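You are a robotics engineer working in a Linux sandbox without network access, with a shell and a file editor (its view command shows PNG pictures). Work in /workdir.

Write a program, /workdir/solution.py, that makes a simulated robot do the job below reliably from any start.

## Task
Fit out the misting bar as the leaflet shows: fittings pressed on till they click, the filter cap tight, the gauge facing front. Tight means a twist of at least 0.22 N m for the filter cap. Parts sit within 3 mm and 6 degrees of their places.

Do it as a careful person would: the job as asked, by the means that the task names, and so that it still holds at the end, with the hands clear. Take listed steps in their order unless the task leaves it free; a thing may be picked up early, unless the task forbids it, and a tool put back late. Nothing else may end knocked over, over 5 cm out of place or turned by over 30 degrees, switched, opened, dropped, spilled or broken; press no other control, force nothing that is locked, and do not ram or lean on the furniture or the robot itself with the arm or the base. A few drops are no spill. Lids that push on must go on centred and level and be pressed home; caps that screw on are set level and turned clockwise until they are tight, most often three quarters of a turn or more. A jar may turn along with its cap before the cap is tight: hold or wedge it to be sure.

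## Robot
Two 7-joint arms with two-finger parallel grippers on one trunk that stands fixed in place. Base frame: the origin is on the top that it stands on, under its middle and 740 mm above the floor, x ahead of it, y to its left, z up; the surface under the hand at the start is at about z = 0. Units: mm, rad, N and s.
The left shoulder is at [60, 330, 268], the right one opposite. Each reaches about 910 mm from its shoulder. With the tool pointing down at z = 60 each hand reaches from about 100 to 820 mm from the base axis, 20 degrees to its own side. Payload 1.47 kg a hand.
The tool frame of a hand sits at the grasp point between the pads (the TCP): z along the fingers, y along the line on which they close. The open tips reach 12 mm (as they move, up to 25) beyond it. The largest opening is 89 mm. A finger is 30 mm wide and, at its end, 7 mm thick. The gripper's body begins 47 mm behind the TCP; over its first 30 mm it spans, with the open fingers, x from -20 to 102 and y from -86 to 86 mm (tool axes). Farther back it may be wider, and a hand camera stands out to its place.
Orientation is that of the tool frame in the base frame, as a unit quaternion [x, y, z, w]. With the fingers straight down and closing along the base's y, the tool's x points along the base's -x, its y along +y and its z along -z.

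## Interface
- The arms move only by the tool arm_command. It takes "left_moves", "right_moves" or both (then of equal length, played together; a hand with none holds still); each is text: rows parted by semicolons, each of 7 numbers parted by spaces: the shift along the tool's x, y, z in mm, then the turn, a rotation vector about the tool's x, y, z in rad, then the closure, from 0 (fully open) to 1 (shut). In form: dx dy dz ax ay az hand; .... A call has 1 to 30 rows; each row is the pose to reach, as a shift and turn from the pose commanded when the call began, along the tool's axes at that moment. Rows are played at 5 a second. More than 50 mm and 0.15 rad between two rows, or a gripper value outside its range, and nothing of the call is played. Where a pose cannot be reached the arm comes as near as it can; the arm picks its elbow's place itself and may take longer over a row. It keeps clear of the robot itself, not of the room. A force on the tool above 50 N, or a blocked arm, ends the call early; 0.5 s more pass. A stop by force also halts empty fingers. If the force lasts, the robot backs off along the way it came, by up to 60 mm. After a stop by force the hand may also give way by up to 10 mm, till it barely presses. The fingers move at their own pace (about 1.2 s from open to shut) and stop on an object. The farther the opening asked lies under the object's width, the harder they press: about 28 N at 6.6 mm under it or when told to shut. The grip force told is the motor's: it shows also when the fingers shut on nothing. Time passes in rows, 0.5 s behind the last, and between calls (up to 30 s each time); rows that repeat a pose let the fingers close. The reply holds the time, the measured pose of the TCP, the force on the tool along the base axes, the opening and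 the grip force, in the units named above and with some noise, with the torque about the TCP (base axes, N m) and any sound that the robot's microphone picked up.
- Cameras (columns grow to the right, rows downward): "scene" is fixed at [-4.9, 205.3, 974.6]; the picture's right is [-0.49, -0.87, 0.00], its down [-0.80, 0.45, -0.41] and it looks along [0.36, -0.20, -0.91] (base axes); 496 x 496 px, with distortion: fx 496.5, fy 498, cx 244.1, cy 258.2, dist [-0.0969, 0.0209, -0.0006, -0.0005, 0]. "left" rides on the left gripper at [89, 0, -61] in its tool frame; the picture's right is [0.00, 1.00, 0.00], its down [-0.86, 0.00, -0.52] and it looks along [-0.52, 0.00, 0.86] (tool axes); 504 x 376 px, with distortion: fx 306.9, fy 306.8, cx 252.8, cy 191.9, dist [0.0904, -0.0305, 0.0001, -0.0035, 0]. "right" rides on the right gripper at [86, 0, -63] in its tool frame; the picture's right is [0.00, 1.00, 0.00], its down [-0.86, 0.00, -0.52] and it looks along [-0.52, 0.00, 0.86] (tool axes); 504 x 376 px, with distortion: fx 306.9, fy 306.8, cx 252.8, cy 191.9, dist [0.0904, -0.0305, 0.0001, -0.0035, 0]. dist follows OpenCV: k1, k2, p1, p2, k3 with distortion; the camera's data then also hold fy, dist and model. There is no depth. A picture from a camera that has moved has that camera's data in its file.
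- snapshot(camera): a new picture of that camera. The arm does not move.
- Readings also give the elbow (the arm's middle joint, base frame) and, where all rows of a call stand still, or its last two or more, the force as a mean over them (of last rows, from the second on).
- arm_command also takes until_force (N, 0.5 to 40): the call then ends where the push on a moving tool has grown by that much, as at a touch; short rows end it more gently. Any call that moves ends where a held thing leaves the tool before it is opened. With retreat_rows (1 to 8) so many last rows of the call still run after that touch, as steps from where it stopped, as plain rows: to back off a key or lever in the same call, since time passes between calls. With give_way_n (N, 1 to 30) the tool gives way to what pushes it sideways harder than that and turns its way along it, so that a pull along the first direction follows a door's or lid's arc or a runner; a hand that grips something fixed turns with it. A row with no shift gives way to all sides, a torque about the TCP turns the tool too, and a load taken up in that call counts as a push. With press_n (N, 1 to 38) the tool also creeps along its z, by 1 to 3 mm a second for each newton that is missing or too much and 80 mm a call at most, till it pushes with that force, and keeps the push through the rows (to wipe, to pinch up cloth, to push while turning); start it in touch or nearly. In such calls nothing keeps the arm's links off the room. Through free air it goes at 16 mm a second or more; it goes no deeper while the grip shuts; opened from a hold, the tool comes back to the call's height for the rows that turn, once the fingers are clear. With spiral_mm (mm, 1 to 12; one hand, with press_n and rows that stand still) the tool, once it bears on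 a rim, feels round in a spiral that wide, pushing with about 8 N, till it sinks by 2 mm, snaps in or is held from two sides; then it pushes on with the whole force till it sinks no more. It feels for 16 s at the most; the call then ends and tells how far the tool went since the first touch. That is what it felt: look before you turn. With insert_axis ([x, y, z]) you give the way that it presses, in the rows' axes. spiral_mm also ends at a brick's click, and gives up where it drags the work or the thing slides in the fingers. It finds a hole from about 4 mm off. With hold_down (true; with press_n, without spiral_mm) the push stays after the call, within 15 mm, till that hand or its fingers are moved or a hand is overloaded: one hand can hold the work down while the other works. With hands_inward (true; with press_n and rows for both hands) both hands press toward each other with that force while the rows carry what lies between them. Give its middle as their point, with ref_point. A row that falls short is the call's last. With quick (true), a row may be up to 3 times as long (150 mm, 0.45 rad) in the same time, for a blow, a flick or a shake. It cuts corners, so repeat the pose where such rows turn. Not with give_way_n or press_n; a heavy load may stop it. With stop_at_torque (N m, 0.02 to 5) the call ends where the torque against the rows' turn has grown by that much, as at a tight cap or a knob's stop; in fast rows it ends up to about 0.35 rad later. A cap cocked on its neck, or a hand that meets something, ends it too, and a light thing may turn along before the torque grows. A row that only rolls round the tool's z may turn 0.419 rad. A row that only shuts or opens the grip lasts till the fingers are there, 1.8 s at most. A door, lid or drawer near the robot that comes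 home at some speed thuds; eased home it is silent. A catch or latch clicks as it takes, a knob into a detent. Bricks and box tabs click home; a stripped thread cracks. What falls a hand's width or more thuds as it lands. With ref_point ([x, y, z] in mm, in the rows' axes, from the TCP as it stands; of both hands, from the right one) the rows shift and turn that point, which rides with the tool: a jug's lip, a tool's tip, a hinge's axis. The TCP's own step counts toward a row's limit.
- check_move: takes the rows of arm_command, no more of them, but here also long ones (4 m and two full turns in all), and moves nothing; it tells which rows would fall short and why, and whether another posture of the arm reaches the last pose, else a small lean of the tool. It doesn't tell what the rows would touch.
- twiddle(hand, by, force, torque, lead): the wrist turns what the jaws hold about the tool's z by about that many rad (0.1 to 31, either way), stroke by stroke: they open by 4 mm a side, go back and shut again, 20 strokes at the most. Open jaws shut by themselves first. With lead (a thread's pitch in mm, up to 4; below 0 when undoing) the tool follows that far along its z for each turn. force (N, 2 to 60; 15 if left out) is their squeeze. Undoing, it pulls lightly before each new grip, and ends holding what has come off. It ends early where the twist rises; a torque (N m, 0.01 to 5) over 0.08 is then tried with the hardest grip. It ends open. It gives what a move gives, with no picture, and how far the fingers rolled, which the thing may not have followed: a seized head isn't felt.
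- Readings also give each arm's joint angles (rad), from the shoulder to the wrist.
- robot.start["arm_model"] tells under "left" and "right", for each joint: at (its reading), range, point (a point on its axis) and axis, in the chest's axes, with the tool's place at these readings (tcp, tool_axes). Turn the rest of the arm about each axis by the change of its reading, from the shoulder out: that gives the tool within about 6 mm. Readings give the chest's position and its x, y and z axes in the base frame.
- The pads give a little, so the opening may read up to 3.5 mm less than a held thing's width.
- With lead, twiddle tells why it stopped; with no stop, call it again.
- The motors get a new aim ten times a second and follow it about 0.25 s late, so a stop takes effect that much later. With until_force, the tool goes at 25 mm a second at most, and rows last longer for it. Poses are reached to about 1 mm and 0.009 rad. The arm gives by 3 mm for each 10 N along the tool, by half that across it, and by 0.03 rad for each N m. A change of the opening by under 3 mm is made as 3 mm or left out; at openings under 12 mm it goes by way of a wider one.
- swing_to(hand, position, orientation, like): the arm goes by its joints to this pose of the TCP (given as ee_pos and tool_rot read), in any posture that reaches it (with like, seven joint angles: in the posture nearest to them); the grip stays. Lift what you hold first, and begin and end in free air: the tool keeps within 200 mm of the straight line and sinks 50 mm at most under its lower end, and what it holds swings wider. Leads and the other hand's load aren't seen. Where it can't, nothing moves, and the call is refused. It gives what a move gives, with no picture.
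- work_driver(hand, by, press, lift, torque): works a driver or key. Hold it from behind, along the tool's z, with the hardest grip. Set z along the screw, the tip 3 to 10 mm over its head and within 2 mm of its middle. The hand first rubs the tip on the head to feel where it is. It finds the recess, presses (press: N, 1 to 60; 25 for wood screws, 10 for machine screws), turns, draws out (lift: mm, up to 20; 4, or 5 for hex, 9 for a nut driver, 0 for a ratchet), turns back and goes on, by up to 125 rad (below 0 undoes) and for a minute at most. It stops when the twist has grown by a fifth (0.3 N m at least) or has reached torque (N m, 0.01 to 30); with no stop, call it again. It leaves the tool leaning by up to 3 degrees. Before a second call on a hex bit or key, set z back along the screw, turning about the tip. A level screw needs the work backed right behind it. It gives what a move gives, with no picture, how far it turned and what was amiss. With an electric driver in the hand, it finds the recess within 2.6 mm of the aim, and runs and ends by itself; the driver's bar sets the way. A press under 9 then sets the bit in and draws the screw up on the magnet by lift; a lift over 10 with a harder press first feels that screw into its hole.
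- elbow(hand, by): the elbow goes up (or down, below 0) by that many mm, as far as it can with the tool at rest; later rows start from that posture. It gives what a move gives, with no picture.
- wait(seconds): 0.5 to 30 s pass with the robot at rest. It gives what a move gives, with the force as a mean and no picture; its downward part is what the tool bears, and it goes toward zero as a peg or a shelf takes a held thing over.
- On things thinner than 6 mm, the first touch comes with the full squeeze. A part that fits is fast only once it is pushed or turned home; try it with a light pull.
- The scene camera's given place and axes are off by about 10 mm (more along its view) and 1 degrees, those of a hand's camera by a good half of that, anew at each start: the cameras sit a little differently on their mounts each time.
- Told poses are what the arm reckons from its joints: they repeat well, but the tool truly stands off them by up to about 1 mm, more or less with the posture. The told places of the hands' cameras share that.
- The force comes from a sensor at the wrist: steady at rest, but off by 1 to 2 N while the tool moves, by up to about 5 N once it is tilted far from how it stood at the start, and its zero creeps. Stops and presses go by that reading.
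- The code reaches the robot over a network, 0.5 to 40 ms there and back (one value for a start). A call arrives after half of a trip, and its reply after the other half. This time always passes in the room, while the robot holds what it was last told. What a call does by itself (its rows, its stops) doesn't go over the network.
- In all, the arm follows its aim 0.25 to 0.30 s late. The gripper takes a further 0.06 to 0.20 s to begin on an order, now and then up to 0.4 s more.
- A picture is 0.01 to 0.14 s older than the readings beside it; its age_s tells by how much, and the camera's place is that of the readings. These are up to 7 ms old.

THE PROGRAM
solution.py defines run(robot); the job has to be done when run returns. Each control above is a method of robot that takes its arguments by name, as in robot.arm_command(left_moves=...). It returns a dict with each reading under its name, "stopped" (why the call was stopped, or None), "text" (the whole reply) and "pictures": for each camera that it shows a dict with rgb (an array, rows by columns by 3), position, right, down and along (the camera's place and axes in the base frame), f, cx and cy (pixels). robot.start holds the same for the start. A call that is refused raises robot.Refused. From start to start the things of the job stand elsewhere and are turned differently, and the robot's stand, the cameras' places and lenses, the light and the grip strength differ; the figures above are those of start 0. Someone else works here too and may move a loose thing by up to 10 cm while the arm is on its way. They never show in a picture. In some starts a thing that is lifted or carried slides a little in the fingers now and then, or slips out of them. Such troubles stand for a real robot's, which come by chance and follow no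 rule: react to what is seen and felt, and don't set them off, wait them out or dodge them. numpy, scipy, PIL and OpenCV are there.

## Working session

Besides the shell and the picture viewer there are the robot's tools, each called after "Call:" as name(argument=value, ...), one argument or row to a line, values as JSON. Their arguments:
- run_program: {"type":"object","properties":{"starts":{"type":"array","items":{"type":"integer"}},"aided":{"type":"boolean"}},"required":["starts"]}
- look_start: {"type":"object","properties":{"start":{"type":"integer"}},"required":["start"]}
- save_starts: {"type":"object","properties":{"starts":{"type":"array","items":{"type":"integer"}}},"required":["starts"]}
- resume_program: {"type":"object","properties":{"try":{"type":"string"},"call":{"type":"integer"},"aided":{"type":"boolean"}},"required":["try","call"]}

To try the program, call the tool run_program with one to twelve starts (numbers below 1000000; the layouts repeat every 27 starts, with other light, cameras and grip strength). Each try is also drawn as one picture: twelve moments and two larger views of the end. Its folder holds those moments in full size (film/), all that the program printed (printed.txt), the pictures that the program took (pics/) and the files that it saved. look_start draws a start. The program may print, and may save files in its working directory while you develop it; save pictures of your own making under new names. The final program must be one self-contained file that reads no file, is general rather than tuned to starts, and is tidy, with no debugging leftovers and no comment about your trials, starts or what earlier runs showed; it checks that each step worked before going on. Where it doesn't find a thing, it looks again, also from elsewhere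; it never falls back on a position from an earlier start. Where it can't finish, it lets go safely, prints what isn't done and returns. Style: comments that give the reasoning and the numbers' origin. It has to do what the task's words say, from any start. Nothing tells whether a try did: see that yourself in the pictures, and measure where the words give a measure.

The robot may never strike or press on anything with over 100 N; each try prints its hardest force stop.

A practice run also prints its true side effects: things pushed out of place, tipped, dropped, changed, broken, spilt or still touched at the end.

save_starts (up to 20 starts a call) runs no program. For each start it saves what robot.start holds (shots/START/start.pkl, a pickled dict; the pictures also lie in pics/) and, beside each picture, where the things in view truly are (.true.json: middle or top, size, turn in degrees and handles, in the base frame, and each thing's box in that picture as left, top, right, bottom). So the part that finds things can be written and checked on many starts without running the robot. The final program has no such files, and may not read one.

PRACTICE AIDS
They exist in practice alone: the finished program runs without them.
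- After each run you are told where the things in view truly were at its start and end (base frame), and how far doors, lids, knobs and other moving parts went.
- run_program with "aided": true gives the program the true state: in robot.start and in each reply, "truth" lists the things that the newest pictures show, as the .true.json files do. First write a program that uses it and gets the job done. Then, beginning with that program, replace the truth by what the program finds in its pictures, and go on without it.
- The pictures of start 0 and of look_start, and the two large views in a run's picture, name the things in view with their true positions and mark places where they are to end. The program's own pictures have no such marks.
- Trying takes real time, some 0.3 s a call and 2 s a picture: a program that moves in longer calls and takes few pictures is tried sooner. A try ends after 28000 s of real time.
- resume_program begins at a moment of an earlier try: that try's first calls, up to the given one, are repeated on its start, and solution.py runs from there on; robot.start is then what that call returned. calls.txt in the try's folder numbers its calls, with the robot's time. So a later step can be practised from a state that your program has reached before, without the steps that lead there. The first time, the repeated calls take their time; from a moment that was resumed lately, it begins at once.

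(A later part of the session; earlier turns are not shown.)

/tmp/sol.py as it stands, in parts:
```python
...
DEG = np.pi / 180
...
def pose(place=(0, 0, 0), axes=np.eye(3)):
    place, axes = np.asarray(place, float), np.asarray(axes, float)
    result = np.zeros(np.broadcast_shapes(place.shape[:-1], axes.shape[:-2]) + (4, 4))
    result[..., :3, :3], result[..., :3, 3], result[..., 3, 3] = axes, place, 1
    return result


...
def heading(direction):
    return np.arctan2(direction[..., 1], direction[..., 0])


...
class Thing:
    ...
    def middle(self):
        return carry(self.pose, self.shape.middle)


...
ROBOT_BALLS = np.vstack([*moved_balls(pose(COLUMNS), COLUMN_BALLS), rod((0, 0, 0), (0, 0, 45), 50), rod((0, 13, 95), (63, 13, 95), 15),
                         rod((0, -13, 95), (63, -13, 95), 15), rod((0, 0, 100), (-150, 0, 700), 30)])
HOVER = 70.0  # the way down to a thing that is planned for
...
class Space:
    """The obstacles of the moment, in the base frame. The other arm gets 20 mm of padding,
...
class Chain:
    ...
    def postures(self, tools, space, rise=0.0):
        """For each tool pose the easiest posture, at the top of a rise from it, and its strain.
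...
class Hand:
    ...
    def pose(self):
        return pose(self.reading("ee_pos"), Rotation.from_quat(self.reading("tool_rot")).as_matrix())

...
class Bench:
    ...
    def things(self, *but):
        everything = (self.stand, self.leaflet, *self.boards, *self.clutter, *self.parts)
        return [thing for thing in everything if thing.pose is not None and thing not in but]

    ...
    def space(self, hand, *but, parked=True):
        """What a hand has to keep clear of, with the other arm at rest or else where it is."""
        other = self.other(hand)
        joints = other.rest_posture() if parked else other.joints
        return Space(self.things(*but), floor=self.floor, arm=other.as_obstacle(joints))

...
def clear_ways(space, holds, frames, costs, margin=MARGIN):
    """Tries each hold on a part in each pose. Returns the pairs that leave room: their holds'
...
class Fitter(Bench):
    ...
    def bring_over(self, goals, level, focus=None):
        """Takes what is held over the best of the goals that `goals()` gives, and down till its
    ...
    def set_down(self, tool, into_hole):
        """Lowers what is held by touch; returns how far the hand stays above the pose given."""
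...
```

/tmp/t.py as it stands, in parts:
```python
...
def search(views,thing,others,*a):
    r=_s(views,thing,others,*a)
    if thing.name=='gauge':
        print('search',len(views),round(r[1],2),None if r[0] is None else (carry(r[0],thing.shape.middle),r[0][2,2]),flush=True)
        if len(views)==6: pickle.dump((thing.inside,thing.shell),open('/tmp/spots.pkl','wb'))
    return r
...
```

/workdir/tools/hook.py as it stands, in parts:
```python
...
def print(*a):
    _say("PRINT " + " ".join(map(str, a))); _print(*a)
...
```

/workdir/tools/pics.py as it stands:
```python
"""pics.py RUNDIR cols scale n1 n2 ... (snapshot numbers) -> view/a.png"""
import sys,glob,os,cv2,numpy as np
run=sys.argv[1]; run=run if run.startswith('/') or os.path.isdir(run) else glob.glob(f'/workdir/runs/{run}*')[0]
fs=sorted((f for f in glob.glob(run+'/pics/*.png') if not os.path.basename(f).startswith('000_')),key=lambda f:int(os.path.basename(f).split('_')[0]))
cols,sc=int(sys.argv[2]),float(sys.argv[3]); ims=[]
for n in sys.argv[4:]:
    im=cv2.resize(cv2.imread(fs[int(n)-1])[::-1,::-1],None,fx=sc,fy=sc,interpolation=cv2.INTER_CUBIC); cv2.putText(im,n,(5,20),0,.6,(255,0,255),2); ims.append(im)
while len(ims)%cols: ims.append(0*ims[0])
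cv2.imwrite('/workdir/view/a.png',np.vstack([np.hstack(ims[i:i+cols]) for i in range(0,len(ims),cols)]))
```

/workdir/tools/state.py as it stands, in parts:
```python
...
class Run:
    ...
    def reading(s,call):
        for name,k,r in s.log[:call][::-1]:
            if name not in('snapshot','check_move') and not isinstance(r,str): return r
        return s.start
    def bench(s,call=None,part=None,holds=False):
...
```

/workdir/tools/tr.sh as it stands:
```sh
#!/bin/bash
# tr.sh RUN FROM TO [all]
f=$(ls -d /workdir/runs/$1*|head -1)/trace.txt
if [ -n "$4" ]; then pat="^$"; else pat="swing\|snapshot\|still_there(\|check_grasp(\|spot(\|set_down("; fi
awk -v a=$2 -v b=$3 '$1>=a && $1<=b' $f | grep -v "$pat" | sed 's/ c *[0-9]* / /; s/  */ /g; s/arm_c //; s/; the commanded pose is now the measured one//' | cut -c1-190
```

```bash
cd /workdir && tools/tr.sh 032_start16 440 500 | cut -c1-150 | grep -v "still_there\|locate_load" | head -60; echo; tools/tr.sh 032_start26 366 400 | cut -c1-150 | grep -v "still_there\|locate_load" | head -40
```

```text
 446 t 752.3 sight_load -> True err[0.9 -0.0 -1.1] tilt 1.8/1
 447 t 753.5 . r n1 {'until_force': 6.0} p[252.8 -38.3 134.6] f[1.2 -0.5 -0.9] tz-0.05 g18.4
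 448 t 755.2 . r n6 {'until_force': 4} p[252.9 -38.3 126.8] f[1.0 -0.7 0.2] tz-0.04 g18.4 STOP stopped in row 6 (right hand): the force on the tool ch
 449 t 756.0 . r n1 p[253.0 -38.2 126.4] f[0.7 -1.2 4.7] tz-0.02 g18.4
 450 t 756.8 . r n1 p[252.8 -38.1 126.0] f[1.4 -0.6 6.7] tz-0.05 g18.4
 451 t 757.5 . r n1 p[252.9 -37.9 126.0] f[0.6 -1.3 5.8] tz-0.04 g18.4
 452 t 758.3 . r n1 p[252.8 -38.0 125.8] f[1.3 -0.7 7.6] tz-0.05 g18.4
 453 t 759.0 . r n1 p[253.1 -38.4 124.1] f[0.3 0.5 10.8] tz-0.06 g18.4
 454 t 759.8 . r n1 p[253.1 -38.2 124.0] f[1.0 -0.8 10.9] tz-0.05 g18.4
 455 t 760.5 . r n1 p[253.2 -38.2 123.7] f[0.7 -1.3 12.9] tz-0.04 g18.4
 456 t 761.3 . r n1 p[252.6 -38.3 125.0] f[2.8 2.8 -6.4] tz-0.06 g18.4
 456 t 761.3 set_down -> 2.38
 456 t 761.3 let_go(30.80)
 457 t 762.7 . r n1 p[252.7 -38.1 125.5] f[1.1 -0.8 -0.8] tz-0.07 g30.2
 458 t 763.9 . r n3 p[251.9 -39.0 147.1] f[1.1 -0.5 -0.9] tz-0.05 g30.2
 459 t 765.0 . r n3 p[251.6 -39.3 234.8] f[1.3 -0.7 -1.3] tz-0.06 g30.2
 459 t 765.0 press(red nozzle)
 459 t 765.0 touch_top(red nozzle)
 460 t 768.0 . r n1 p[251.3 -39.4 234.9] f[1.3 -0.8 -1.1] tz-0.07 g23.8
 460 t 768.0 come_over(red nozzle, <r c0.0 phi0 lean0u w0 o0 h0.0 q[1.1 -0.4 0.0 2.5 0.0 1.1 2.4]>)
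 462 t 770.8 come_over -> @[228.9 -31.9 161.2]
 463 t 775.1 . r n4 {'until_force': 6.0} p[228.3 -32.2 178.6] f[-0.2 0.1 -0.1] tz0.00 g23.8
 464 t 777.8 . r n11 {'until_force': 3} p[228.8 -31.8 158.1] f[-0.1 0.0 -0.2] tz0.00 g23.8
 464 t 777.8 press XX Setback: the red nozzle is not in its seat
 464 t 777.8 PRINT red nozzle: the red nozzle is not in its seat
 464 t 777.8 recover(red nozzle, .)
 464 t 777.8 free_hand()
 465 t 779.0 . r n1 p[228.9 -31.8 158.1] f[-0.1 0.0 -0.1] tz0.00 g32.4
 466 t 779.7 . r n1 p[229.1 -31.6 168.9] f[-0.3 -0.1 0.2] tz0.00 g32.4
 467 t 780.7 . r n2 p[228.8 -32.2 234.5] f[-0.2 -0.2 -0.2] tz0.00 g32.4
 467 t 780.7 catch_up(())
 467 t 780.7 find(red nozzle)
 473 t 786.8 spot -> True err[0.7 -1.1 -0.3] tilt 91.1/90 at[150 61 9]
 479 t 793.2 spot -> True err[0.6 -1.3 -0.4] tilt 91.1/90 at[150 61 9]
 479 t 793.2 find -> None err[0.6 -1.3 -0.4] tilt 91.1/90 at[150 61 9]
 479 t 793.2 mount(red nozzle)
 479 t 793.2 take(red nozzle, <r c5.7 phi60 lean32d w18 o31 h2.7 q[1.6 0.2 0.0 2.2 -0.4 1.2 -0.3]>)
 480 t 796.3 . r n1 p[171.4 22.9 153.3] f[0.4 -0.1 -0.4] tz0.00 g32.4
 483 t 806.4 . r n7 {'until_force': 6.0} p[145.9 59.9 79.4] f[-0.5 0.5 0.5] tz0.00 g32.4
 485 t 807.7 . r n1 {'until_force': 6.0} p[146.0 59.9 64.3] f[-0.7 0.3 0.6] tz0.02 g32.4
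 486 t 810.3 . r n10 {'until_force': 4} p[145.8 60.0 34.3] f[-0.6 0.2 0.5] tz0.01 g32.4
 487 t 811.4 . r n1 p[145.8 60.0 34.2] f[-0.7 0.3 0.2] tz0.01 g18.4
 488 t 812.8 . r n4 p[145.5 59.8 64.1] f[-0.5 0.4 0.3] tz0.00 g18.4
 489 t 814.4 . r n5 p[145.5 59.2 244.5] f[-0.6 0.7 -0.2] tz-0.02 g18.4
 489 t 814.4 insert(red nozzle)
 489 t 814.4 bring_over(., 133.20, stand)
 492 t 822.1 . r n4 {'until_force': 6.0} p[254.5 -38.2 150.4] f[1.1 -0.4 -0.8] tz-0.05 g18.4
 493 t 822.1 bring_over -> (@[229.3 -31.5 106.5],30.80,.)
 493 t 822.1 sight_load(.)

 366 t 658.5 . r n1 p[306.8 69.7 118.2] f[-1.6 -0.7 5.8] tz0.20 g18.8
 367 t 659.3 . r n1 p[306.8 69.7 118.1] f[-1.7 -1.1 6.5] tz0.20 g18.8
 368 t 660.0 . r n1 p[306.8 69.7 117.7] f[-1.6 -1.5 8.7] tz0.21 g18.8
 369 t 660.8 . r n1 p[306.3 69.5 116.9] f[-1.3 -0.2 11.4] tz0.18 g18.8
 370 t 661.5 . r n1 p[306.3 69.5 116.7] f[-1.4 -0.1 12.4] tz0.19 g18.8
 371 t 662.3 . r n1 p[306.3 69.5 116.7] f[-1.1 -0.1 12.5] tz0.18 g18.8
 372 t 663.0 . r n1 p[306.7 69.2 118.1] f[-0.7 2.8 1.0] tz0.10 g18.8
 372 t 663.0 set_down -> 4.41
 372 t 663.0 let_go(30.80)
 373 t 664.2 . r n1 p[306.7 68.6 118.3] f[-1.2 0.3 -0.1] tz0.14 g30.8
 374 t 665.3 . r n3 p[307.3 68.5 138.5] f[-1.1 0.3 -0.3] tz0.13 g30.8
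 375 t 666.5 . r n3 p[307.9 68.7 235.2] f[-1.4 0.6 -0.6] tz0.18 g30.8
 375 t 666.5 press(red nozzle)
 375 t 666.5 touch_top(red nozzle)
 376 t 668.9 . r n1 p[307.7 68.8 235.1] f[-1.2 0.3 -0.2] tz0.13 g23.9
 376 t 668.9 come_over(red nozzle, <r c0.0 phi0 lean0u w0 o0 h0.0 q[1.0 -0.1 0.0 2.1 -0.0 1.1 1.0]>)
 378 t 670.9 come_over -> @[284.8 62.3 161.2]
 379 t 675.3 . r n4 {'until_force': 6.0} p[285.0 62.7 178.1] f[-0.2 0.2 0.3] tz0.01 g23.9
 380 t 678.0 . r n11 {'until_force': 3} p[285.2 62.6 157.5] f[-0.1 0.2 0.2] tz0.01 g23.6
 380 t 678.0 press XX Setback: the red nozzle is not in its seat
 380 t 678.0 PRINT red nozzle: the red nozzle is not in its seat
 380 t 678.0 recover(red nozzle, .)
 380 t 678.0 free_hand()
 381 t 679.4 . r n1 p[285.2 62.7 157.5] f[-0.1 0.2 0.3] tz0.01 g31.5 HEARD thud
 382 t 680.1 . r n1 p[285.2 62.9 168.2] f[-0.2 0.1 0.4] tz-0.01 g31.5
 383 t 681.1 . r n2 p[284.8 62.6 234.6] f[0.2 0.1 0.0] tz0.00 g31.5
 383 t 681.1 catch_up(())
 383 t 681.1 find(red nozzle)
 389 t 686.5 spot -> True err[1.1 0.3 -0.2] tilt 91.1/90 at[215 121 9]
 396 t 697.0 spot -> True err[1.1 0.1 -0.2] tilt 91.1/90 at[215 121 9]
 396 t 697.0 find -> None err[1.1 0.1 -0.2] tilt 91.1/90 at[215 121 9]
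 396 t 697.0 mount(red nozzle)
 396 t 697.0 take(red nozzle, <r c5.6 phi60 lean32d w18 o31 h2.7 q[1.5 0.3 0.0 2.1 -0.7 1.0 -0.7]>)
 397 t 699.8 . r n1 p[171.0 120.2 153.9] f[0.2 0.1 0.3] tz0.01 g31.5
 400 t 710.1 . r n7 {'until_force': 6.0} p[211.8 119.3 79.6] f[0.3 0.6 0.3] tz-0.04 g31.5
```

```bash
cd /workdir && cat > tools/nozzles.py <<'EOF'
import sys,glob,re
for d in sorted(sum((glob.glob(f'/workdir/runs/{a}*') for a in sys.argv[2:]),[])):
    L=open(d+'/trace.txt').read().split('\n'); cur=None; rec=None
    for i,l in enumerate(L):
        m=re.search(r'take\(([\w ]+), <(\w) c\S+ (phi\d+) (lean\w+) w(\d+)',l)
        if m: cur=m.group(1); rec=[d.split('/')[-1][-7:],cur[:8],m.group(2),m.group(3)]
        if cur and sys.argv[1] in cur:
            m=re.search(r'locate_load: views (\d) score (\S+) foot(\[.*?\]) tilt (\S+).*doubt (\S+)',l)
            if m: ll=f"v{m.group(1)} s{m.group(2)} t{m.group(4)} d{m.group(5)}"
            m=re.search(r'sight_load -> \w+ err(\[.*?\]) tilt (\S+)',l)
            if m: rec+=[ll,m.group(1),m.group(2)]
            if 'set_down(' in l: i0=i
            m=re.search(r'set_down -> (\S+)',l)
            if m:
                z=[re.search(r'p\[\S+ \S+ (\S+)\] f\[(\S+) (\S+) (\S+)\]',x) for x in L[i0+1:i]]
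                rec+=['short '+m.group(1),'dz '+' '.join(f"{float(q.group(1))-float(z[0].group(1)):.1f}" for q in z[1:-1] if q)]
            m=re.search(r'touch_top -> @\[\S+ \S+ (\S+)\]',l)
            if m:
                q=re.search(r'p\[\S+ \S+ (\S+)\]',L[i-1]); rec+=[f"above {float(q.group(1))-float(m.group(1)):.1f}"]; print(*rec); cur=None
            if 'not in its seat' in l and 'PRINT' in l: print(*rec,'LOST'); cur=None
EOF
python3 tools/nozzles.py nozzle 031 032
```

```text
_start0 green no r phi37 v3 s0.56 t1.8 d0.18 [0.8 0.5 -1.2] 1.9/1 short 0.56 dz -0.6 -1.3 -1.7 -3.1 -4.1 above 3.3
_start0 yellow n r phi60 v3 s0.52 t3.2 d0.20 [-0.3 1.1 0.2] 3.3/1 short 1.73 dz -0.1 -0.1 -0.7 -1.2 -2.2 -2.2 -2.2 above 3.4
_start0 red nozz l phi60 v3 s0.57 t0.6 d0.12 [-0.6 -0.8 -0.5] 0.5/1 short 1.34 dz -0.5 -1.5 -1.7 -3.0 -4.0 -4.1 -4.5 above 4.5
start12 green no l phi60 v3 s0.60 t3.9 d0.15 [-0.5 0.3 -3.1] 3.8/3 short 0.90 dz -0.3 -1.1 above 5.9
start12 yellow n r phi45 v3 s0.62 t0.9 d0.13 [1.2 0.6 -0.6] 0.8/1 short 4.87 dz -0.3 -0.7 -0.8 -1.4 -2.2 -2.5 -2.6 above 7.2
start12 red nozz l phi37 v3 s0.55 t1.9 d0.17 [-0.1 0.3 -1.2] 2.2/1 short 1.27 dz 0.0 -0.8 -1.1 -1.3 -2.9 -3.0 -3.0 above 4.3
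start13 green no l phi45 v3 s0.58 t0.6 d0.16 [0.3 -0.4 -1.5] 0.7/1 short 1.66 dz -0.3 -0.8 -0.8 -1.3 -3.1 above 5.2
start13 yellow n r phi60 v3 s0.49 t1.9 d0.17 [-0.8 -1.1 0.3] 1.7/0 short 2.35 dz -1.5 -2.3 -2.6 -3.1 -4.1 -4.9 -4.9 above 4.1
start13 red nozz l phi60 v3 s0.62 t2.5 d0.13 [0.1 -1.3 0.7] 2.6/4 short 2.26 dz 0.0 -0.9 -0.9 -1.3 -1.9 -2.0 -2.3 above 3.6
_start3 green no l phi37 v3 s0.56 t2.8 d0.22 [0.9 -0.2 -1.8] 2.7/3 short 0.29 dz 0.1 -0.5 -0.8 -1.8 above 3.7
_start3 yellow n l phi60 v3 s0.52 t0.6 d0.15 [-1.3 0.8 -1.3] 0.6/1 short 2.31 dz -0.6 -1.1 -1.1 -1.2 -3.2 -3.1 -3.3 above 4.1
_start3 red nozz l phi37 v3 s0.55 t1.6 d0.16 [0.6 0.6 -0.3] 1.7/0 short 3.14 dz -0.7 -1.6 -1.6 -2.1 -3.9 -3.8 -4.0 above 4.9
_start1 green no r phi60 v3 s0.58 t1.7 d0.12 [-0.8 -0.3 -1.7] 1.6/2 short 0.71 dz -0.1 -0.4 -0.9 -1.4 -2.2 -3.0 above 3.7
_start1 yellow n l phi60 v3 s0.57 t1.7 d0.21 [-0.5 -0.1 -1.0] 1.8/1 short 2.13 dz -0.4 -1.1 -1.1 -2.3 -3.3 above 5.2
_start1 red nozz r phi60 v3 s0.60 t1.0 d0.18 [-2.7 -0.0 -0.8] 0.8/1 short 2.15 dz -0.2 -0.9 -0.9 -1.5 -2.2 -3.2 -3.4 above 4.6
start16 green no r phi45 v3 s0.62 t2.4 d0.18 [-0.4 0.4 -1.2] 2.5/1 short 1.81 dz -0.7 -1.3 -1.3 -2.8 above 4.3
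start16 yellow n r phi37 v3 s0.58 t1.2 d0.20 [0.9 0.1 -1.6] 1.3/1 short 1.71 dz -1.2 -2.5 -3.7 -4.5 above 3.7
start16 red nozz r phi60 v3 s0.58 t1.9 d0.15 [0.9 -0.0 -1.1] 1.8/1 short 2.38 dz -0.4 -0.8 -0.8 -1.0 -2.7 -2.8 -3.1 LOST
start16 red nozz r phi60 v3 s0.54 t2.4 d0.14 [0.3 0.0 -1.0] 2.4/1 short 5.07 dz -0.4 -0.4 -0.9 -1.0 -2.6 -3.1 -3.1 v3 s0.50 t0.7 d0.15 [0.5 0.0 -0.6] 0.8/0 short 5.63 dz -0.5 -0.6 -1.1 -1.2 -3.1 -3.2 -3.2 v3 s0.58 t1.2 d0.17 [0.2 -0.2 -0.1] 1.1/1 short 5.75 dz -1.0 -1.5 -1.5 -2.5 -3.9 -4.2 -4.2 v3 s0.59 t2.0 d0.14 [0.2 -0.1 -0.7] 1.8/1 short 5.73 dz -1.1 -1.1 -1.2 -1.6 -3.3 -3.8 -3.8 v3 s0.52 t1.1 d0.14 [0.1 -0.2 -0.0] 1.2/1 short 3.96 dz -0.4 -0.9 -0.9 -1.1 -2.9 -3.2 -3.2 above 6.7
start19 green no l phi37 v3 s0.52 t1.1 d0.14 [-0.4 -0.3 -0.6] 0.1/1 v3 s0.59 t2.2 d0.20 [-1.1 0.6 -1.2] 2.3/2 short 0.50 dz -0.3 -0.3 -0.9 -1.8 above 3.2
start19 yellow n l phi60 v3 s0.58 t2.3 d0.16 [0.7 0.5 0.4] 2.3/1 short 2.84 dz -1.3 -2.6 -3.1 -4.3 -5.1 -5.1 -5.1 above 3.4
start19 red nozz l phi37 v3 s0.55 t0.7 d0.19 [0.2 0.3 -2.2] 0.8/1 short 1.31 dz -0.1 -0.9 -0.8 -1.7 -2.7 above 4.3
_start2 green no r phi60 v3 s0.64 t1.0 d0.17 [-0.6 -0.9 -1.1] 0.9/0 short 1.35 dz 0.0 -0.7 -0.7 -1.6 -3.0 above 5.0
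_start2 yellow n r phi30 v3 s0.36 t0.5 d0.23 [-0.3 -1.3 -1.1] 0.6/1 short 5.46 dz -0.3 -0.8 -0.7 -1.2 -2.8 -2.9 -3.3 v3 s0.49 t0.2 d0.21 [0.4 -0.4 -0.8] 0.1/1 short 2.28 dz -0.9 -1.4 -1.5 -2.4 -3.5 -3.4 -3.6 above 5.0
_start2 red nozz l phi60 v3 s0.55 t1.3 d0.17 [0.7 -0.6 0.4] 1.0/1 short 3.25 dz -0.4 -1.0 -1.0 -1.7 -2.2 -2.3 -2.9 above 4.7
start20 green no l phi37 v3 s0.50 t1.0 d0.15 [-1.9 -1.6 -2.4] 0.9/1 short 0.54 dz 0.0 -0.7 -0.7 -1.6 -2.7 above 4.5
start20 yellow n r phi30 v3 s0.50 t2.6 d0.19 [-1.3 1.7 -1.1] 2.7/0 short 3.58 dz 0.2 -0.7 -0.8 -1.2 -1.7 -2.1 -2.1 above 7.9
start20 red nozz r phi15 v3 s0.58 t1.3 d0.12 [-0.1 1.2 -1.1] 1.3/0 short 1.97 dz -0.1 -0.3 -0.4 -0.9 -1.6 -2.5 -2.6 above 4.6
start22 green no l phi60 v3 s0.59 t1.9 d0.13 [0.7 0.5 -1.8] 2.0/1 short 2.07 dz -1.4 -1.4 -1.4 -2.0 -3.2 -3.2 -3.7 above 5.3
start22 yellow n r phi60 v3 s0.59 t2.2 d0.13 [0.8 -1.6 -0.3] 2.2/1 short 1.51 dz -0.1 -0.2 -1.3 -1.6 -2.6 -2.8 -3.1 above 3.5
start22 red nozz l phi60 v3 s0.62 t1.6 d0.13 [-0.4 0.8 -0.6] 1.5/1 short 4.65 dz -1.0 -1.7 -2.0 -3.1 above 6.0
start24 green no l phi45 v3 s0.66 t1.6 d0.14 [-1.2 0.7 -1.5] 1.6/0 short 1.43 dz -0.3 -0.8 -0.8 -1.2 -1.8 -1.8 -2.9 above 4.3
start24 yellow n l phi60 v3 s0.50 t0.5 d0.14 [-0.6 0.3 0.6] 0.7/1 short 1.97 dz -0.1 -0.9 -1.0 -1.3 -2.3 -2.6 -2.6 above 3.2
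start24 red nozz r phi37 v3 s0.63 t1.4 d0.15 [-0.7 0.7 -0.9] 1.3/1 short 4.56 dz -1.7 -1.8 -2.2 -3.3 -4.2 -4.2 -4.3 above 7.0
start26 green no r phi37 v3 s0.51 t2.7 d0.16 [-0.2 1.2 -1.8] 2.6/2 short 1.03 dz -0.1 -0.6 -0.6 -1.0 -1.7 -2.6 above 4.7
start26 yellow n r phi37 v3 s0.35 t4.5 d0.24 [1.5 0.8 -1.3] 4.7/1 short 1.39 dz -0.9 -1.8 -1.8 -2.7 -3.6 -4.1 -4.1 above 4.5
start26 red nozz r phi60 v3 s0.59 t1.7 d0.13 [-0.4 0.6 -0.4] 1.7/0 short 4.41 dz -0.5 -1.0 -1.1 -1.5 -2.3 -2.5 -2.5 LOST
start26 red nozz r phi60 v3 s0.58 t1.6 d0.13 [0.2 0.3 -0.7] 1.5/1 short 5.81 dz -0.9 -1.5 -1.5 -1.9 -2.8 -2.8 -3.1 v3 s0.60 t0.3 d0.17 [0.2 1.0 -0.6] 0.4/0 short 2.69 dz -0.4 -0.8 -0.8 -1.2 -2.0 -2.3 -3.1 above 4.7
_start4 green no r phi30 v3 s0.57 t2.1 d0.21 [0.1 0.4 -1.9] 2.3/1 short 1.22 dz -0.9 -1.8 -1.8 -2.0 -3.2 -3.3 -4.1 above 4.5
_start4 yellow n r phi37 v3 s0.51 t1.0 d0.19 [1.2 -0.1 -0.6] 0.9/1 short 1.99 dz -0.6 -1.4 -1.4 -2.0 -2.6 -3.6 -3.7 above 4.7
_start4 red nozz r phi60 v3 s0.59 t1.6 d0.11 [0.5 -0.8 0.3] 1.6/1 short 2.64 dz -0.4 -0.9 -1.0 -1.5 -2.6 -2.9 -3.0 above 4.2
_start5 green no r phi60 v3 s0.50 t1.2 d0.20 [-0.6 -0.2 -1.6] 1.3/2 short 1.35 dz -0.5 -1.0 -1.2 -1.7 -2.9 -3.2 above 4.4
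_start5 yellow n l phi60 v3 s0.56 t1.9 d0.16 [-0.3 -0.4 -0.6] 1.7/1 short 2.30 dz -0.6 -1.0 -1.6 -1.7 -3.5 -3.9 -3.9 above 4.7
_start5 red nozz l phi45 v3 s0.49 t1.4 d0.17 [-0.1 -1.3 -1.4] 1.6/1 short 1.20 dz -0.2 -0.7 -0.8 -1.2 -2.6 above 4.8
_start6 green no l phi37 v3 s0.50 t1.1 d0.16 [0.2 0.7 -1.7] 1.1/1 short 1.41 dz -0.8 -1.5 -1.6 -2.0 -3.0 -3.6 -3.8 above 4.2
_start6 yellow n r phi60 v3 s0.53 t1.8 d0.17 [1.2 -1.4 -0.4] 2.0/1 short 2.91 dz -0.2 -0.9 -1.1 -1.9 -3.0 above 4.9
_start6 red nozz l phi37 v3 s0.56 t1.8 d0.18 [0.4 0.6 0.0] 1.8/3 short 2.26 dz -0.1 -0.9 -0.9 -2.2 -2.8 -3.2 -3.3 above 3.8
_start7 green no r phi30 v3 s0.58 t1.4 d0.20 [1.0 0.0 -1.7] 1.2/1 short 1.87 dz -0.2 -0.7 -0.7 -1.1 -2.9 -2.9 -2.9 above 5.1
_start7 yellow n r phi30 v3 s0.47 t2.8 d0.22 [1.7 0.1 -0.8] 2.7/1 short 0.91 dz 0.0 -0.7 -1.2 -2.1 -2.9 above 3.9
_start7 red nozz r phi37 v3 s0.62 t0.9 d0.17 [0.6 -0.5 -0.2] 1.1/1 short 1.26 dz -0.1 -0.9 -0.9 -0.9 -1.7 -2.0 -2.0 above 3.3
```

```bash
cd /workdir && tools/tr.sh 032_start16 436 463 all | grep snapshot; tools/tr.sh 032_start26 355 379 all | grep snapshot; python3 - <<'EOF'
import glob,os,cv2,numpy as np,re,subprocess
ims=[]
for run,(a,b) in (('032_start16',(436,463)),('032_start26',(355,379))):
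    out=subprocess.run(['tools/tr.sh',run,str(a),str(b),'all'],capture_output=True,text=True).stdout
    ns=[int(n) for n in re.findall(r'snapshot #(\d+)',out)][-3:]
    fs=sorted((f for f in glob.glob(f'data/032/{run}/pics/*.png') if not os.path.basename(f).startswith('000_')),key=lambda f:int(os.path.basename(f).split('_')[0]))
    ims.append(np.hstack([cv2.imread(fs[n-1])[::-1,::-1] for n in ns]))
cv2.imwrite('view/a.png',np.vstack(ims))
EOF
```

```text
 439 t 740.6 . snapshot #89 left
 441 t 743.6 . snapshot #90 left
 462 t 770.8 . snapshot #91 right
 358 t 644.0 . snapshot #80 left
 378 t 670.9 . snapshot #81 rightTraceback (most recent call last):
  File "<stdin>", line 8, in <module>
    return _nx.concatenate(arrs, 0, dtype=dtype, casting=casting)
           ~~~~~~~~~~~~~~~^^^^^^^^^^^^^^^^^^^^^^^^^^^^^^^^^^^^^^^
ValueError: all the input array dimensions except for the concatenation axis must match exactly, but along dimension 1, the array at index 0 has size 1512 and the array at index 1 has size 1008
```

View /workdir/view/a.png

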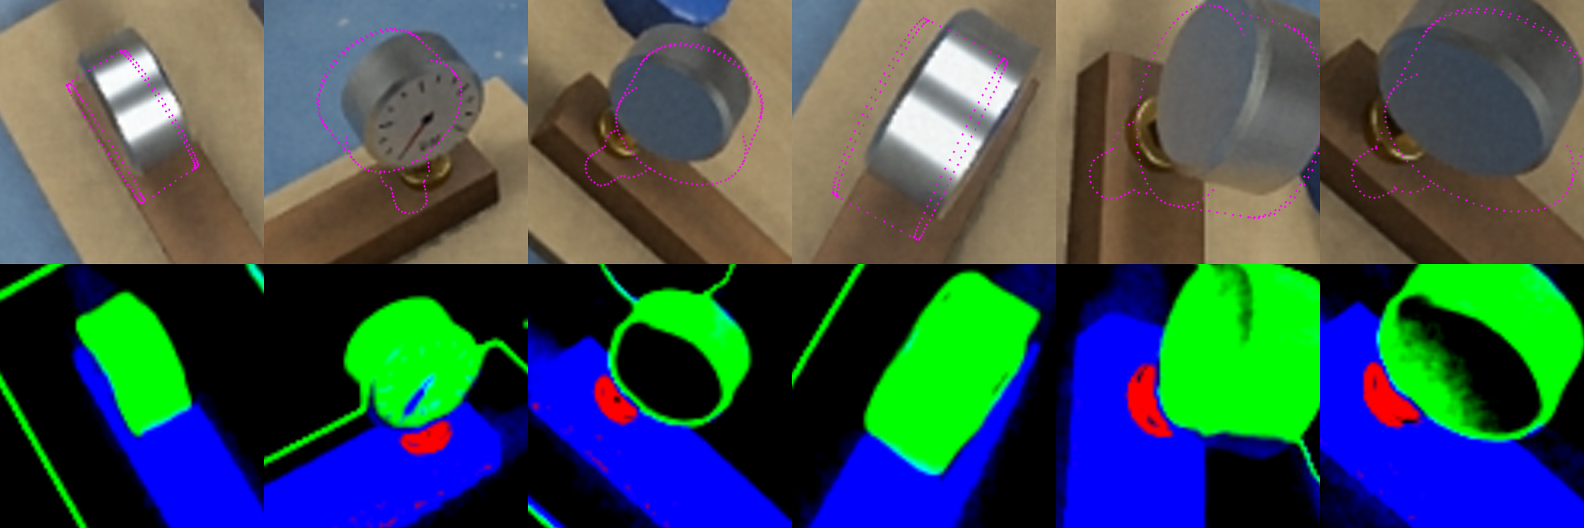

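```bash
cd /workdir && python3 tools/pics.py data/032/032_start16 3 1 89 90 91 && cp view/a.png /tmp/a1.png && python3 tools/pics.py data/032/032_start26 3 1 79 80 81 && python3 -c "
import cv2,numpy as np
cv2.imwrite('view/a.png',np.vstack([cv2.imread('/tmp/a1.png'),cv2.imread('view/a.png')]))"
```

```text
(no output)
```

View /workdir/view/a.png

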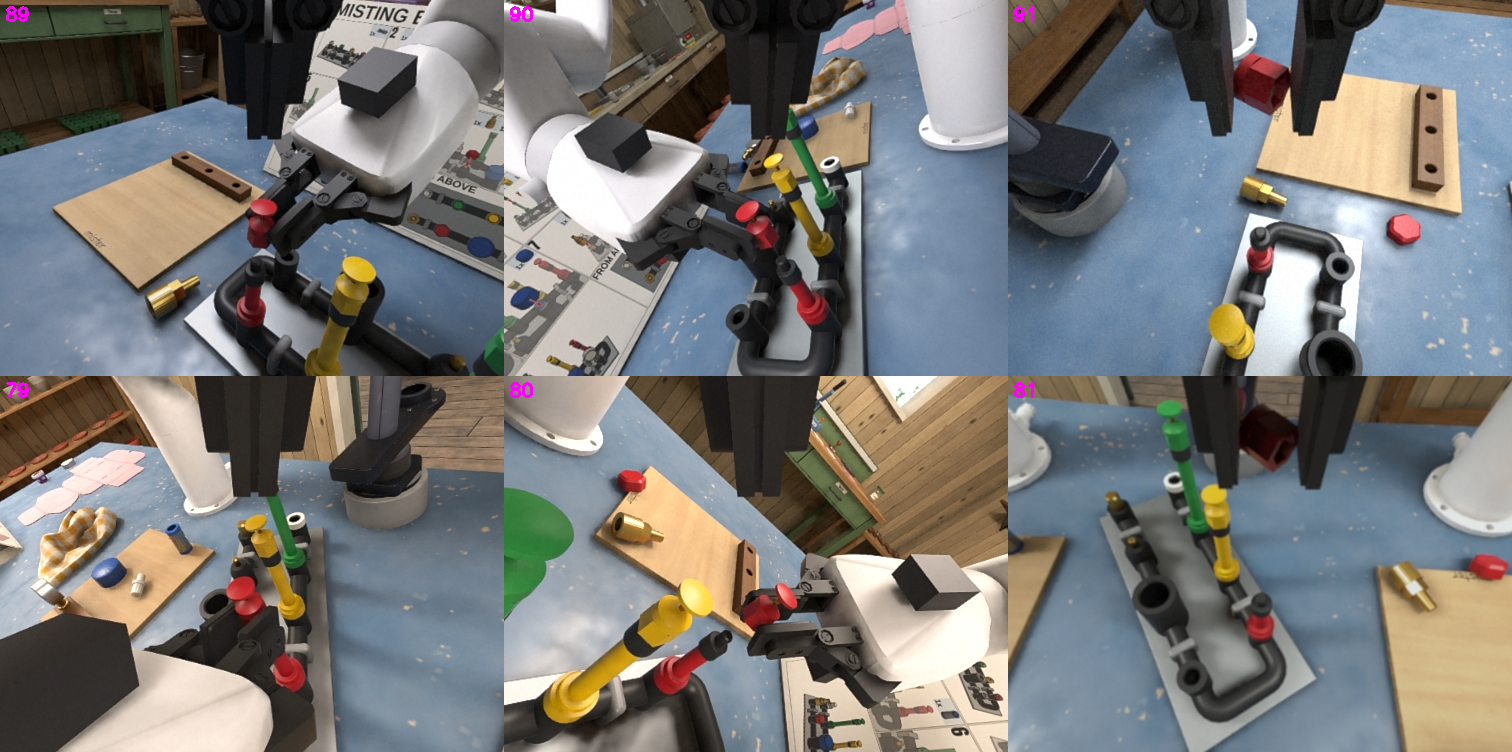

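```bash
cd /workdir && cat > tools/presses.py <<'EOF'
import sys,glob,re
for d in sorted(sum((glob.glob(f'/workdir/runs/{a}*') for a in sys.argv[2:]),[])):
    L=open(d+'/trace.txt').read().split('\n'); cur=None
    for i,l in enumerate(L):
        m=re.search(r' press\(([\w ]+)\)',l)
        if m: cur=m.group(1)
        m=re.search(r'touch_top -> @\[\S+ \S+ (\S+)\]',l)
        if m and cur and sys.argv[1] in cur:
            z0=float(m.group(1)); out=[]
            for x in [L[i-1]]+L[i+1:i+25]:
                q=re.search(r' n(\d+) .*p\[\S+ \S+ (\S+)\] f\[(\S+) (\S+) (\S+)\]',x)
                if not q or (q.group(1)=='5' and out): break
                out.append(f"{float(q.group(2))-z0:.1f}:{float(q.group(5)):.0f}"+('*' if 'snap' in x else '')+('!' if 'limit' in x else ''))
            print(d[-7:],cur[:8],*out); cur=None
EOF
python3 tools/presses.py "red nozzle" 031 032;  python3 tools/presses.py "yellow nozzle" 032_start12 032_start2 031_start12; python3 tools/presses.py screen 031 032
```

```text
_start0 red nozz 4.5:1 4.3:6 4.1:12 3.5:16 -0.4:15*
start12 red nozz 4.3:0 4.0:5 3.9:10 3.6:14 3.3:18 2.5:21 -1.4:21*
start13 red nozz 3.6:1 3.5:5 3.4:11 3.0:15 -0.6:14*
_start3 red nozz 4.9:1 4.4:6 4.1:10 3.6:17 3.1:20 2.4:26 1.6:31 -1.9:31*
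_start1 red nozz 4.6:1 4.5:5 4.2:11 3.8:15 3.3:19 2.6:23 2.1:28 -1.9:27*
start16 red nozz 6.7:0 6.4:5 5.7:8 3.7:12 3.2:16 2.5:21 2.1:26 -1.6:1*!
start19 red nozz 4.3:1 4.0:5 3.6:12 2.7:16 1.8:21 -2.0:20*
_start2 red nozz 4.7:2 4.6:6 4.3:12 3.5:17 2.9:21 2.6:26 2.1:31 -1.9:31*
start20 red nozz 4.6:1 4.6:6 4.4:12 4.0:16 3.3:19 2.8:24 -1.4:24*
start22 red nozz 6.0:-1 4.8:4 3.0:9 1.9:14 -1.9:16*
start24 red nozz 7.0:-0 6.6:5 5.6:8 4.0:11 3.0:16 2.7:21 -0.7:22*
start26 red nozz 4.7:1 4.6:6 4.5:11 4.2:16 3.4:19 2.8:24 2.6:28 -1.4:2*!
_start4 red nozz 4.2:1 4.1:5 4.1:11 3.7:15 2.8:20 1.7:18 -1.4:26*
_start5 red nozz 4.8:1 4.8:5 4.5:11 3.9:15 2.9:20 2.3:24 -1.2:2*!
_start6 red nozz 3.8:1 3.8:6 3.6:11 2.9:15 2.1:20 -1.6:19*
_start7 red nozz 3.3:1 3.1:5 3.0:10 2.3:14 -1.4:14*
start12 yellow n 7.2:1 7.2:6 6.3:10 4.1:12 4.0:16 3.3:21 2.8:26 -0.6:25*
_start2 yellow n 5.0:1 4.8:5 4.4:11 4.0:15 3.3:20 2.8:24 2.3:29 -1.5:29*
start20 yellow n 7.9:0 6.9:5 6.0:9 4.2:12 3.8:16 3.0:21 2.5:26 2.1:30 -1.7:31*
start22 yellow n 3.5:1 3.4:6 3.0:9 2.8:12 2.5:16 1.9:18 -2.0:19*
start24 yellow n 3.2:0 3.0:5 2.8:10 2.5:14 -1.2:14*
start26 yellow n 4.5:1 4.2:5 4.1:11 3.7:16 3.1:20 2.6:25 -1.1:25*
_start0 screen 0.0:0
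start12 screen -0.5:1
start13 screen -0.4:1
_start3 screen -1.2:1
_start1 screen -0.5:1
start16 screen -1.5:0
_start2 screen -1.0:2
start20 screen -1.3:-0
start24 screen -1.4:0
start26 screen -0.8:0
_start4 screen -0.8:0
_start5 screen -0.6:0
_start6 screen -0.7:1
_start7 screen -1.0:0
```

```bash
cd /workdir && cat runs/03[12]*/trace.txt | grep -o "refused: .*" | sed 's/[-0-9.]\+/N/g' | sort | uniq -c | sort -rn | head -5; for d in runs/03[12]*; do python3 - $d <<'EOF'
import sys,re
d=sys.argv[1]; cur=None; out=[]; loaded=False
for l in open(d+'/trace.txt'):
    m=re.search(r'fit_out\(([\w ]+)\)',l)
    if m: cur=m.group(1)
    m=re.search(r'take\(([\w ]+), <(\w) c(\S+) .*q\[(.*)\]',l)
    if m and float(m.group(4).split()[5])<0: out.append('T-:'+m.group(1)+m.group(3))
    m=re.search(r'come_over\(([\w ]+), <(\w) c(\S+) .*q\[(.*)\]',l)
    if m and float(m.group(4).split()[5])<0: out.append('O-:'+m.group(1))
    if 'bring_over(' in l: loaded=True; q=None
    m=re.search(r'swing .*q\[(.*?)\]',l)
    if m: q=float(m.group(1).split()[5])
    if 'bring_over ->' in l:
        loaded=False
        if q is not None and q<0: out.append('P-:'+cur)
    if 'bring_over XX' in l: loaded=False; out.append('XX:'+cur)
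    if 'refused' in l: out.append('r' if not loaded else 'R')
print(d[-7:],' '.join(out).replace('r r','rr').replace('R R','RR').replace('R R','RR').replace('r r','rr'))
EOF
done
```

```text
    178 refused: it found no way there; nothing moved
_start0 R
start12 T-:red nozzle3.6 T-:screen5.7 RRRR
start13 rrrrrrrrrrrrrrrrrrrr R
_start3 T-:green nozzle5.7 r T-:yellow nozzle5.2 r
_start1 rrrrr T-:tap4.4 XX:tap XX:tap XX:tap XX:tap
start16 T-:red riser2.9 RRRRRRRRRR XX:red riser RRRRRRRRRR XX:red riser RRRRRRRRRR XX:red riser RRRRRRRRRR XX:red riserrr RRRR T-:stopper3.0 R
start19 XX:stopper RRRRR XX:tap RRRRR XX:tap RRRRRRRRRR XX:tap RRRRRRRRRR XX:tap RRRRRRRRRR XX:tap RRRRRRRRRR XX:tap
_start2 rrrrr T-:stopper2.8 R
start20 R
start22 P-:yellow riserrrrrr RR
start24 T-:stopper3.1 RRRRRR
start26 
_start4 T-:stopper2.9 RRRRRRRRRR XX:stopper RRRRRRRRRR XX:stopper RRRRRR r
_start5 R
_start6 
_start7 
```

```bash
cd /workdir && cat > /tmp/t.py <<'EOF'
exec(open('/workdir/tools/state.py').read())
R=Run('032_start26'); b=R.bench(part='tap',holds=True); p=R.P['tap']
print(p.middle,p.pose[:3,2],len(p.holds),[ (q.name,q.middle.round()) for q in b.parts], b.boards[0].pose[:2,3],heading(b.boards[0].pose[:3,0])/DEG, b.stand.pose[:2,3])
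for h in b.hands:
    sp=b.space(h,p); frames=p.pose@p.twins
    w,wh,tools,op,cost=clear_ways(sp,p.holds,frames,0.0)
    j,s=h.chain.postures(tools,sp,HOVER) if len(tools) else (None,np.array([]))
    j0,s0=h.chain.postures(tools,sp,0) if len(tools) else (None,np.array([]))
    print(h.side,'clear',len(tools),'posture',np.isfinite(s).sum(),'no rise',np.isfinite(s0).sum())
    for t in tools[:400:10]: print('   ',t[:3,3].round(),t[:3,2].round(2),t[:3,1].round(2))
    sp2=Space(b.things(p),balls=ROBOT_BALLS[-1:])
    print('without columns',len(clear_ways(sp2,p.holds,frames,0.0)[0]))
EOF
python3 /tmp/t.py | head -40; python3 tools/pics.py data/032/032_start26 2 1.4 $(tools/tr.sh 032_start26 600 700 all | grep -A6 "find(tap" | grep -o "#[0-9]*" | tr -d '#' | head -2)
```

```text
[175.13 309.99  14.06] [-0.43 -0.07  0.9 ] 594 [('tap', array([175., 310.,  14.])), ('gauge', array([ 386., -321.,   46.]))] [301.21 293.13] 0.6527375648850158 [231.22 -20.09]
left clear 6 posture 6 no rise 6
    [179. 306.  41.] [-0.57  0.15 -0.81] [-0.09 -0.99 -0.12]
without columns 80
right clear 6 posture 6 no rise 6
    [179. 306.  41.] [-0.57  0.15 -0.81] [-0.09 -0.99 -0.12]
without columns 80Traceback (most recent call last):
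  File "/workdir/tools/pics.py", line 9, in <module>
    cv2.imwrite('/workdir/view/a.png',np.vstack([np.hstack(ims[i:i+cols]) for i in range(0,len(ims),cols)]))
                                      ~~~~~~~~~^^^^^^^^^^^^^^^^^^^^^^^^^^^^^^^^^^^^^^^^^^^^^^^^^^^^^^^^^^^^
    return _nx.concatenate(arrs, 0, dtype=dtype, casting=casting)
           ~~~~~~~~~~~~~~~^^^^^^^^^^^^^^^^^^^^^^^^^^^^^^^^^^^^^^^
ValueError: need at least one array to concatenate
```

```bash
cd /workdir && cat > /tmp/t.py <<'EOF'
exec(open('/workdir/tools/state.py').read())
for run,n in (('032_start16',14),('032_start19',12),('032_start4',10)):
    R=Run(run); out=[]; seen=set()
    for i,(name,k,r) in enumerate(R.log):
        if name=='swing_to' and isinstance(r,str):
            q=np.array(R.reading(i)[k['hand']+'_joint angles']); key=(tuple(q.round(1)),tuple(np.round(k['like'],1)))
            if key not in seen and len(seen)<n:
                seen.add(key); print(run[-7:],i,k['hand'][0],q.round(1),'->',np.round(k['like'],1))
EOF
python3 /tmp/t.py; tools/tr.sh 032_start1 690 780 | grep "tap\|XX" | cut -c1-170 | head -24
```

```text
start16 223 l [ 0.  -0.3  0.   2.4 -1.4 -0.9  2.6] -> [ 0.1 -0.2  0.   2.3  0.  -0.4  2.6]
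start16 234 l [ 0.  -0.3  0.   2.3 -1.4 -0.9  2.6] -> [ 0.1 -0.2  0.   2.3  0.  -0.4  2.6]
start16 259 l [ 0.  -0.3  0.   2.3 -1.4 -0.9  2.6] -> [-0.1 -0.2  0.   2.4 -0.4  0.3  0.4]
start16 443 l [-0.2 -0.5 -0.2  2.3 -0.5  1.7 -2.3] -> [-2.7 -0.1  0.   1.8  0.   2.1 -2.3]
start16 523 l [ 1.5 -0.4  0.   2.3 -0.5  1.2 -1.1] -> [ 1.6 -0.4  0.3  1.3 -0.4  1.5 -0.5]
start16 545 r [ 0.2  0.8  1.   1.5 -0.1  2.2 -2.6] -> [ 0.9  0.4  0.5  1.8 -0.4  2.  -0. ]
start16 547 r [ 1.  -0.   0.3  1.9 -0.2  1.8 -0. ] -> [ 1.6  0.1  0.   2.1 -0.7  1.8  2.5]
start16 549 r [ 1.2 -0.5  0.   1.9  0.   1.7 -0. ] -> [ 1.6  0.1  0.   2.1 -0.7  1.8  2.5]
start16 551 r [ 0.9 -0.5 -0.   2.  -0.   1.7 -2.6] -> [ 1.6  0.1  0.   2.1 -0.7  1.8  2.5]
start16 658 r [-0.1 -0.2  0.   2.3 -0.  -0.4 -1.4] -> [ 0.4 -0.3  0.   2.3 -0.3  1.2  2.1]
start19 698 l [-0.2 -0.4  0.   2.4  0.   1.1  2.3] -> [ 0.4 -0.2  0.   2.3  0.  -0.4 -1.6]
start19 700 l [ 0.3 -0.5 -0.2  2.2  0.7  0.8  0.3] -> [ 0.4 -0.2  0.   2.3  0.  -0.4 -1.6]
start19 703 l [-0.9 -0.4  0.9  2.2 -0.8 -0.6 -0.7] -> [ 0.9 -0.5 -0.4  2.4  1.3 -0.9 -1.6]
start19 706 l [-0.2 -0.5  0.   2.   0.   1.7  2.3] -> [ 0.4 -0.2  0.   2.3  0.  -0.4 -1.6]
start19 708 l [ 0.4 -0.5 -0.   2.  -0.   1.7 -1.6] -> [ 0.4 -0.2  0.   2.3  0.  -0.4 -1.6]
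start19 739 l [-0.3 -0.4  0.   2.4  0.   1.1  2.1] -> [-0.1 -0.2  0.   2.3  0.  -0.4 -0.2]
start19 742 l [ 1.3 -0.4 -1.   2.2  0.8 -0.6 -1.2] -> [-0.6 -0.5  0.4  2.4 -1.3 -0.9 -0.2]
start19 748 l [ 1.3 -0.4 -1.   2.2  0.8 -0.6 -1.3] -> [-0.6 -0.5  0.4  2.4 -1.3 -0.9 -0.2]
start19 753 l [ 1.3 -0.4 -0.9  2.2  0.9 -0.6 -1.3] -> [-0.2 -0.4  0.   2.4 -0.   1.1  2.2]
start19 754 l [ 1.3 -0.4 -0.9  2.2  0.9 -0.6 -1.3] -> [ 0.2 -0.5 -0.2  2.1  0.2  1.   0.4]
start19 755 l [ 1.3 -0.4 -0.9  2.2  0.9 -0.6 -1.3] -> [-0.  -0.5  0.   2.   0.   1.7  0.4]
start19 756 l [ 1.3 -0.4 -0.9  2.2  0.9 -0.6 -1.3] -> [ 0.1 -0.5  0.   2.   0.   1.7 -1.3]
_start4 387 r [ 0.6 -0.3  0.   2.4 -1.5 -0.8  2.1] -> [ 0.7 -0.2  0.   2.3  0.  -0.4  2.1]
_start4 392 r [ 0.6 -0.3  0.   2.4 -1.5 -0.8  2.1] -> [ 1.1  0.3  0.   2.1  0.   0.8 -1.2]
_start4 398 r [ 0.6 -0.3  0.   2.3 -1.5 -0.8  2.2] -> [ 0.7 -0.2  0.   2.3  0.  -0.4  2.2]
_start4 414 r [ 0.6 -0.2  0.   2.3 -0.9 -0.3  1.1] -> [ 0.5  0.1  0.   2.3  0.3  0.8 -1.3]
_start4 710 l [-0.7 -0.2  0.   2.1  0.   1.6  1.1] -> [-2.7 -0.1  0.   1.8  0.   2.1  1.1]
 697 t1297.2 insert(tap)
 697 t1297.2 bring_over XX Setback: no free way for the left hand
 697 t1297.2 insert XX Setback: no free way for the left hand
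 697 t1297.2 mount XX Setback: no free way for the left hand
 697 t1297.2 PRINT tap: no free way for the left hand
 697 t1297.2 recover(tap, .)
 698 t1300.1 bring_over XX Setback: no free way for the left hand
 698 t1300.1 lay_down XX Setback: no free way for the left hand
 698 t1300.1 bring_over XX Setback: no free way for the left hand
 698 t1300.1 lay_down XX Setback: no free way for the left hand
 698 t1300.1 bring_over XX Setback: no free way for the left hand
 698 t1300.1 lay_down XX Setback: no free way for the left hand
 702 t1323.4 find(tap)
 712 t1340.1 mount(tap)
 712 t1340.1 take(tap, <r c4.7 phi30 lean2d w34 o47 h2.1 q[1.4 0.4 0.0 1.8 -0.0 0.9 -2.0]>)
 728 t1376.6 insert(tap)
 748 t1415.3 press(tap)
 748 t1415.3 touch_top(tap)
 749 t1417.9 come_over(tap, <r c0.5 phi0 lean0u w0 o0 h0.0 q[1.2 -0.3 0.0 2.6 -0.0 0.9 -0.5]>)
```

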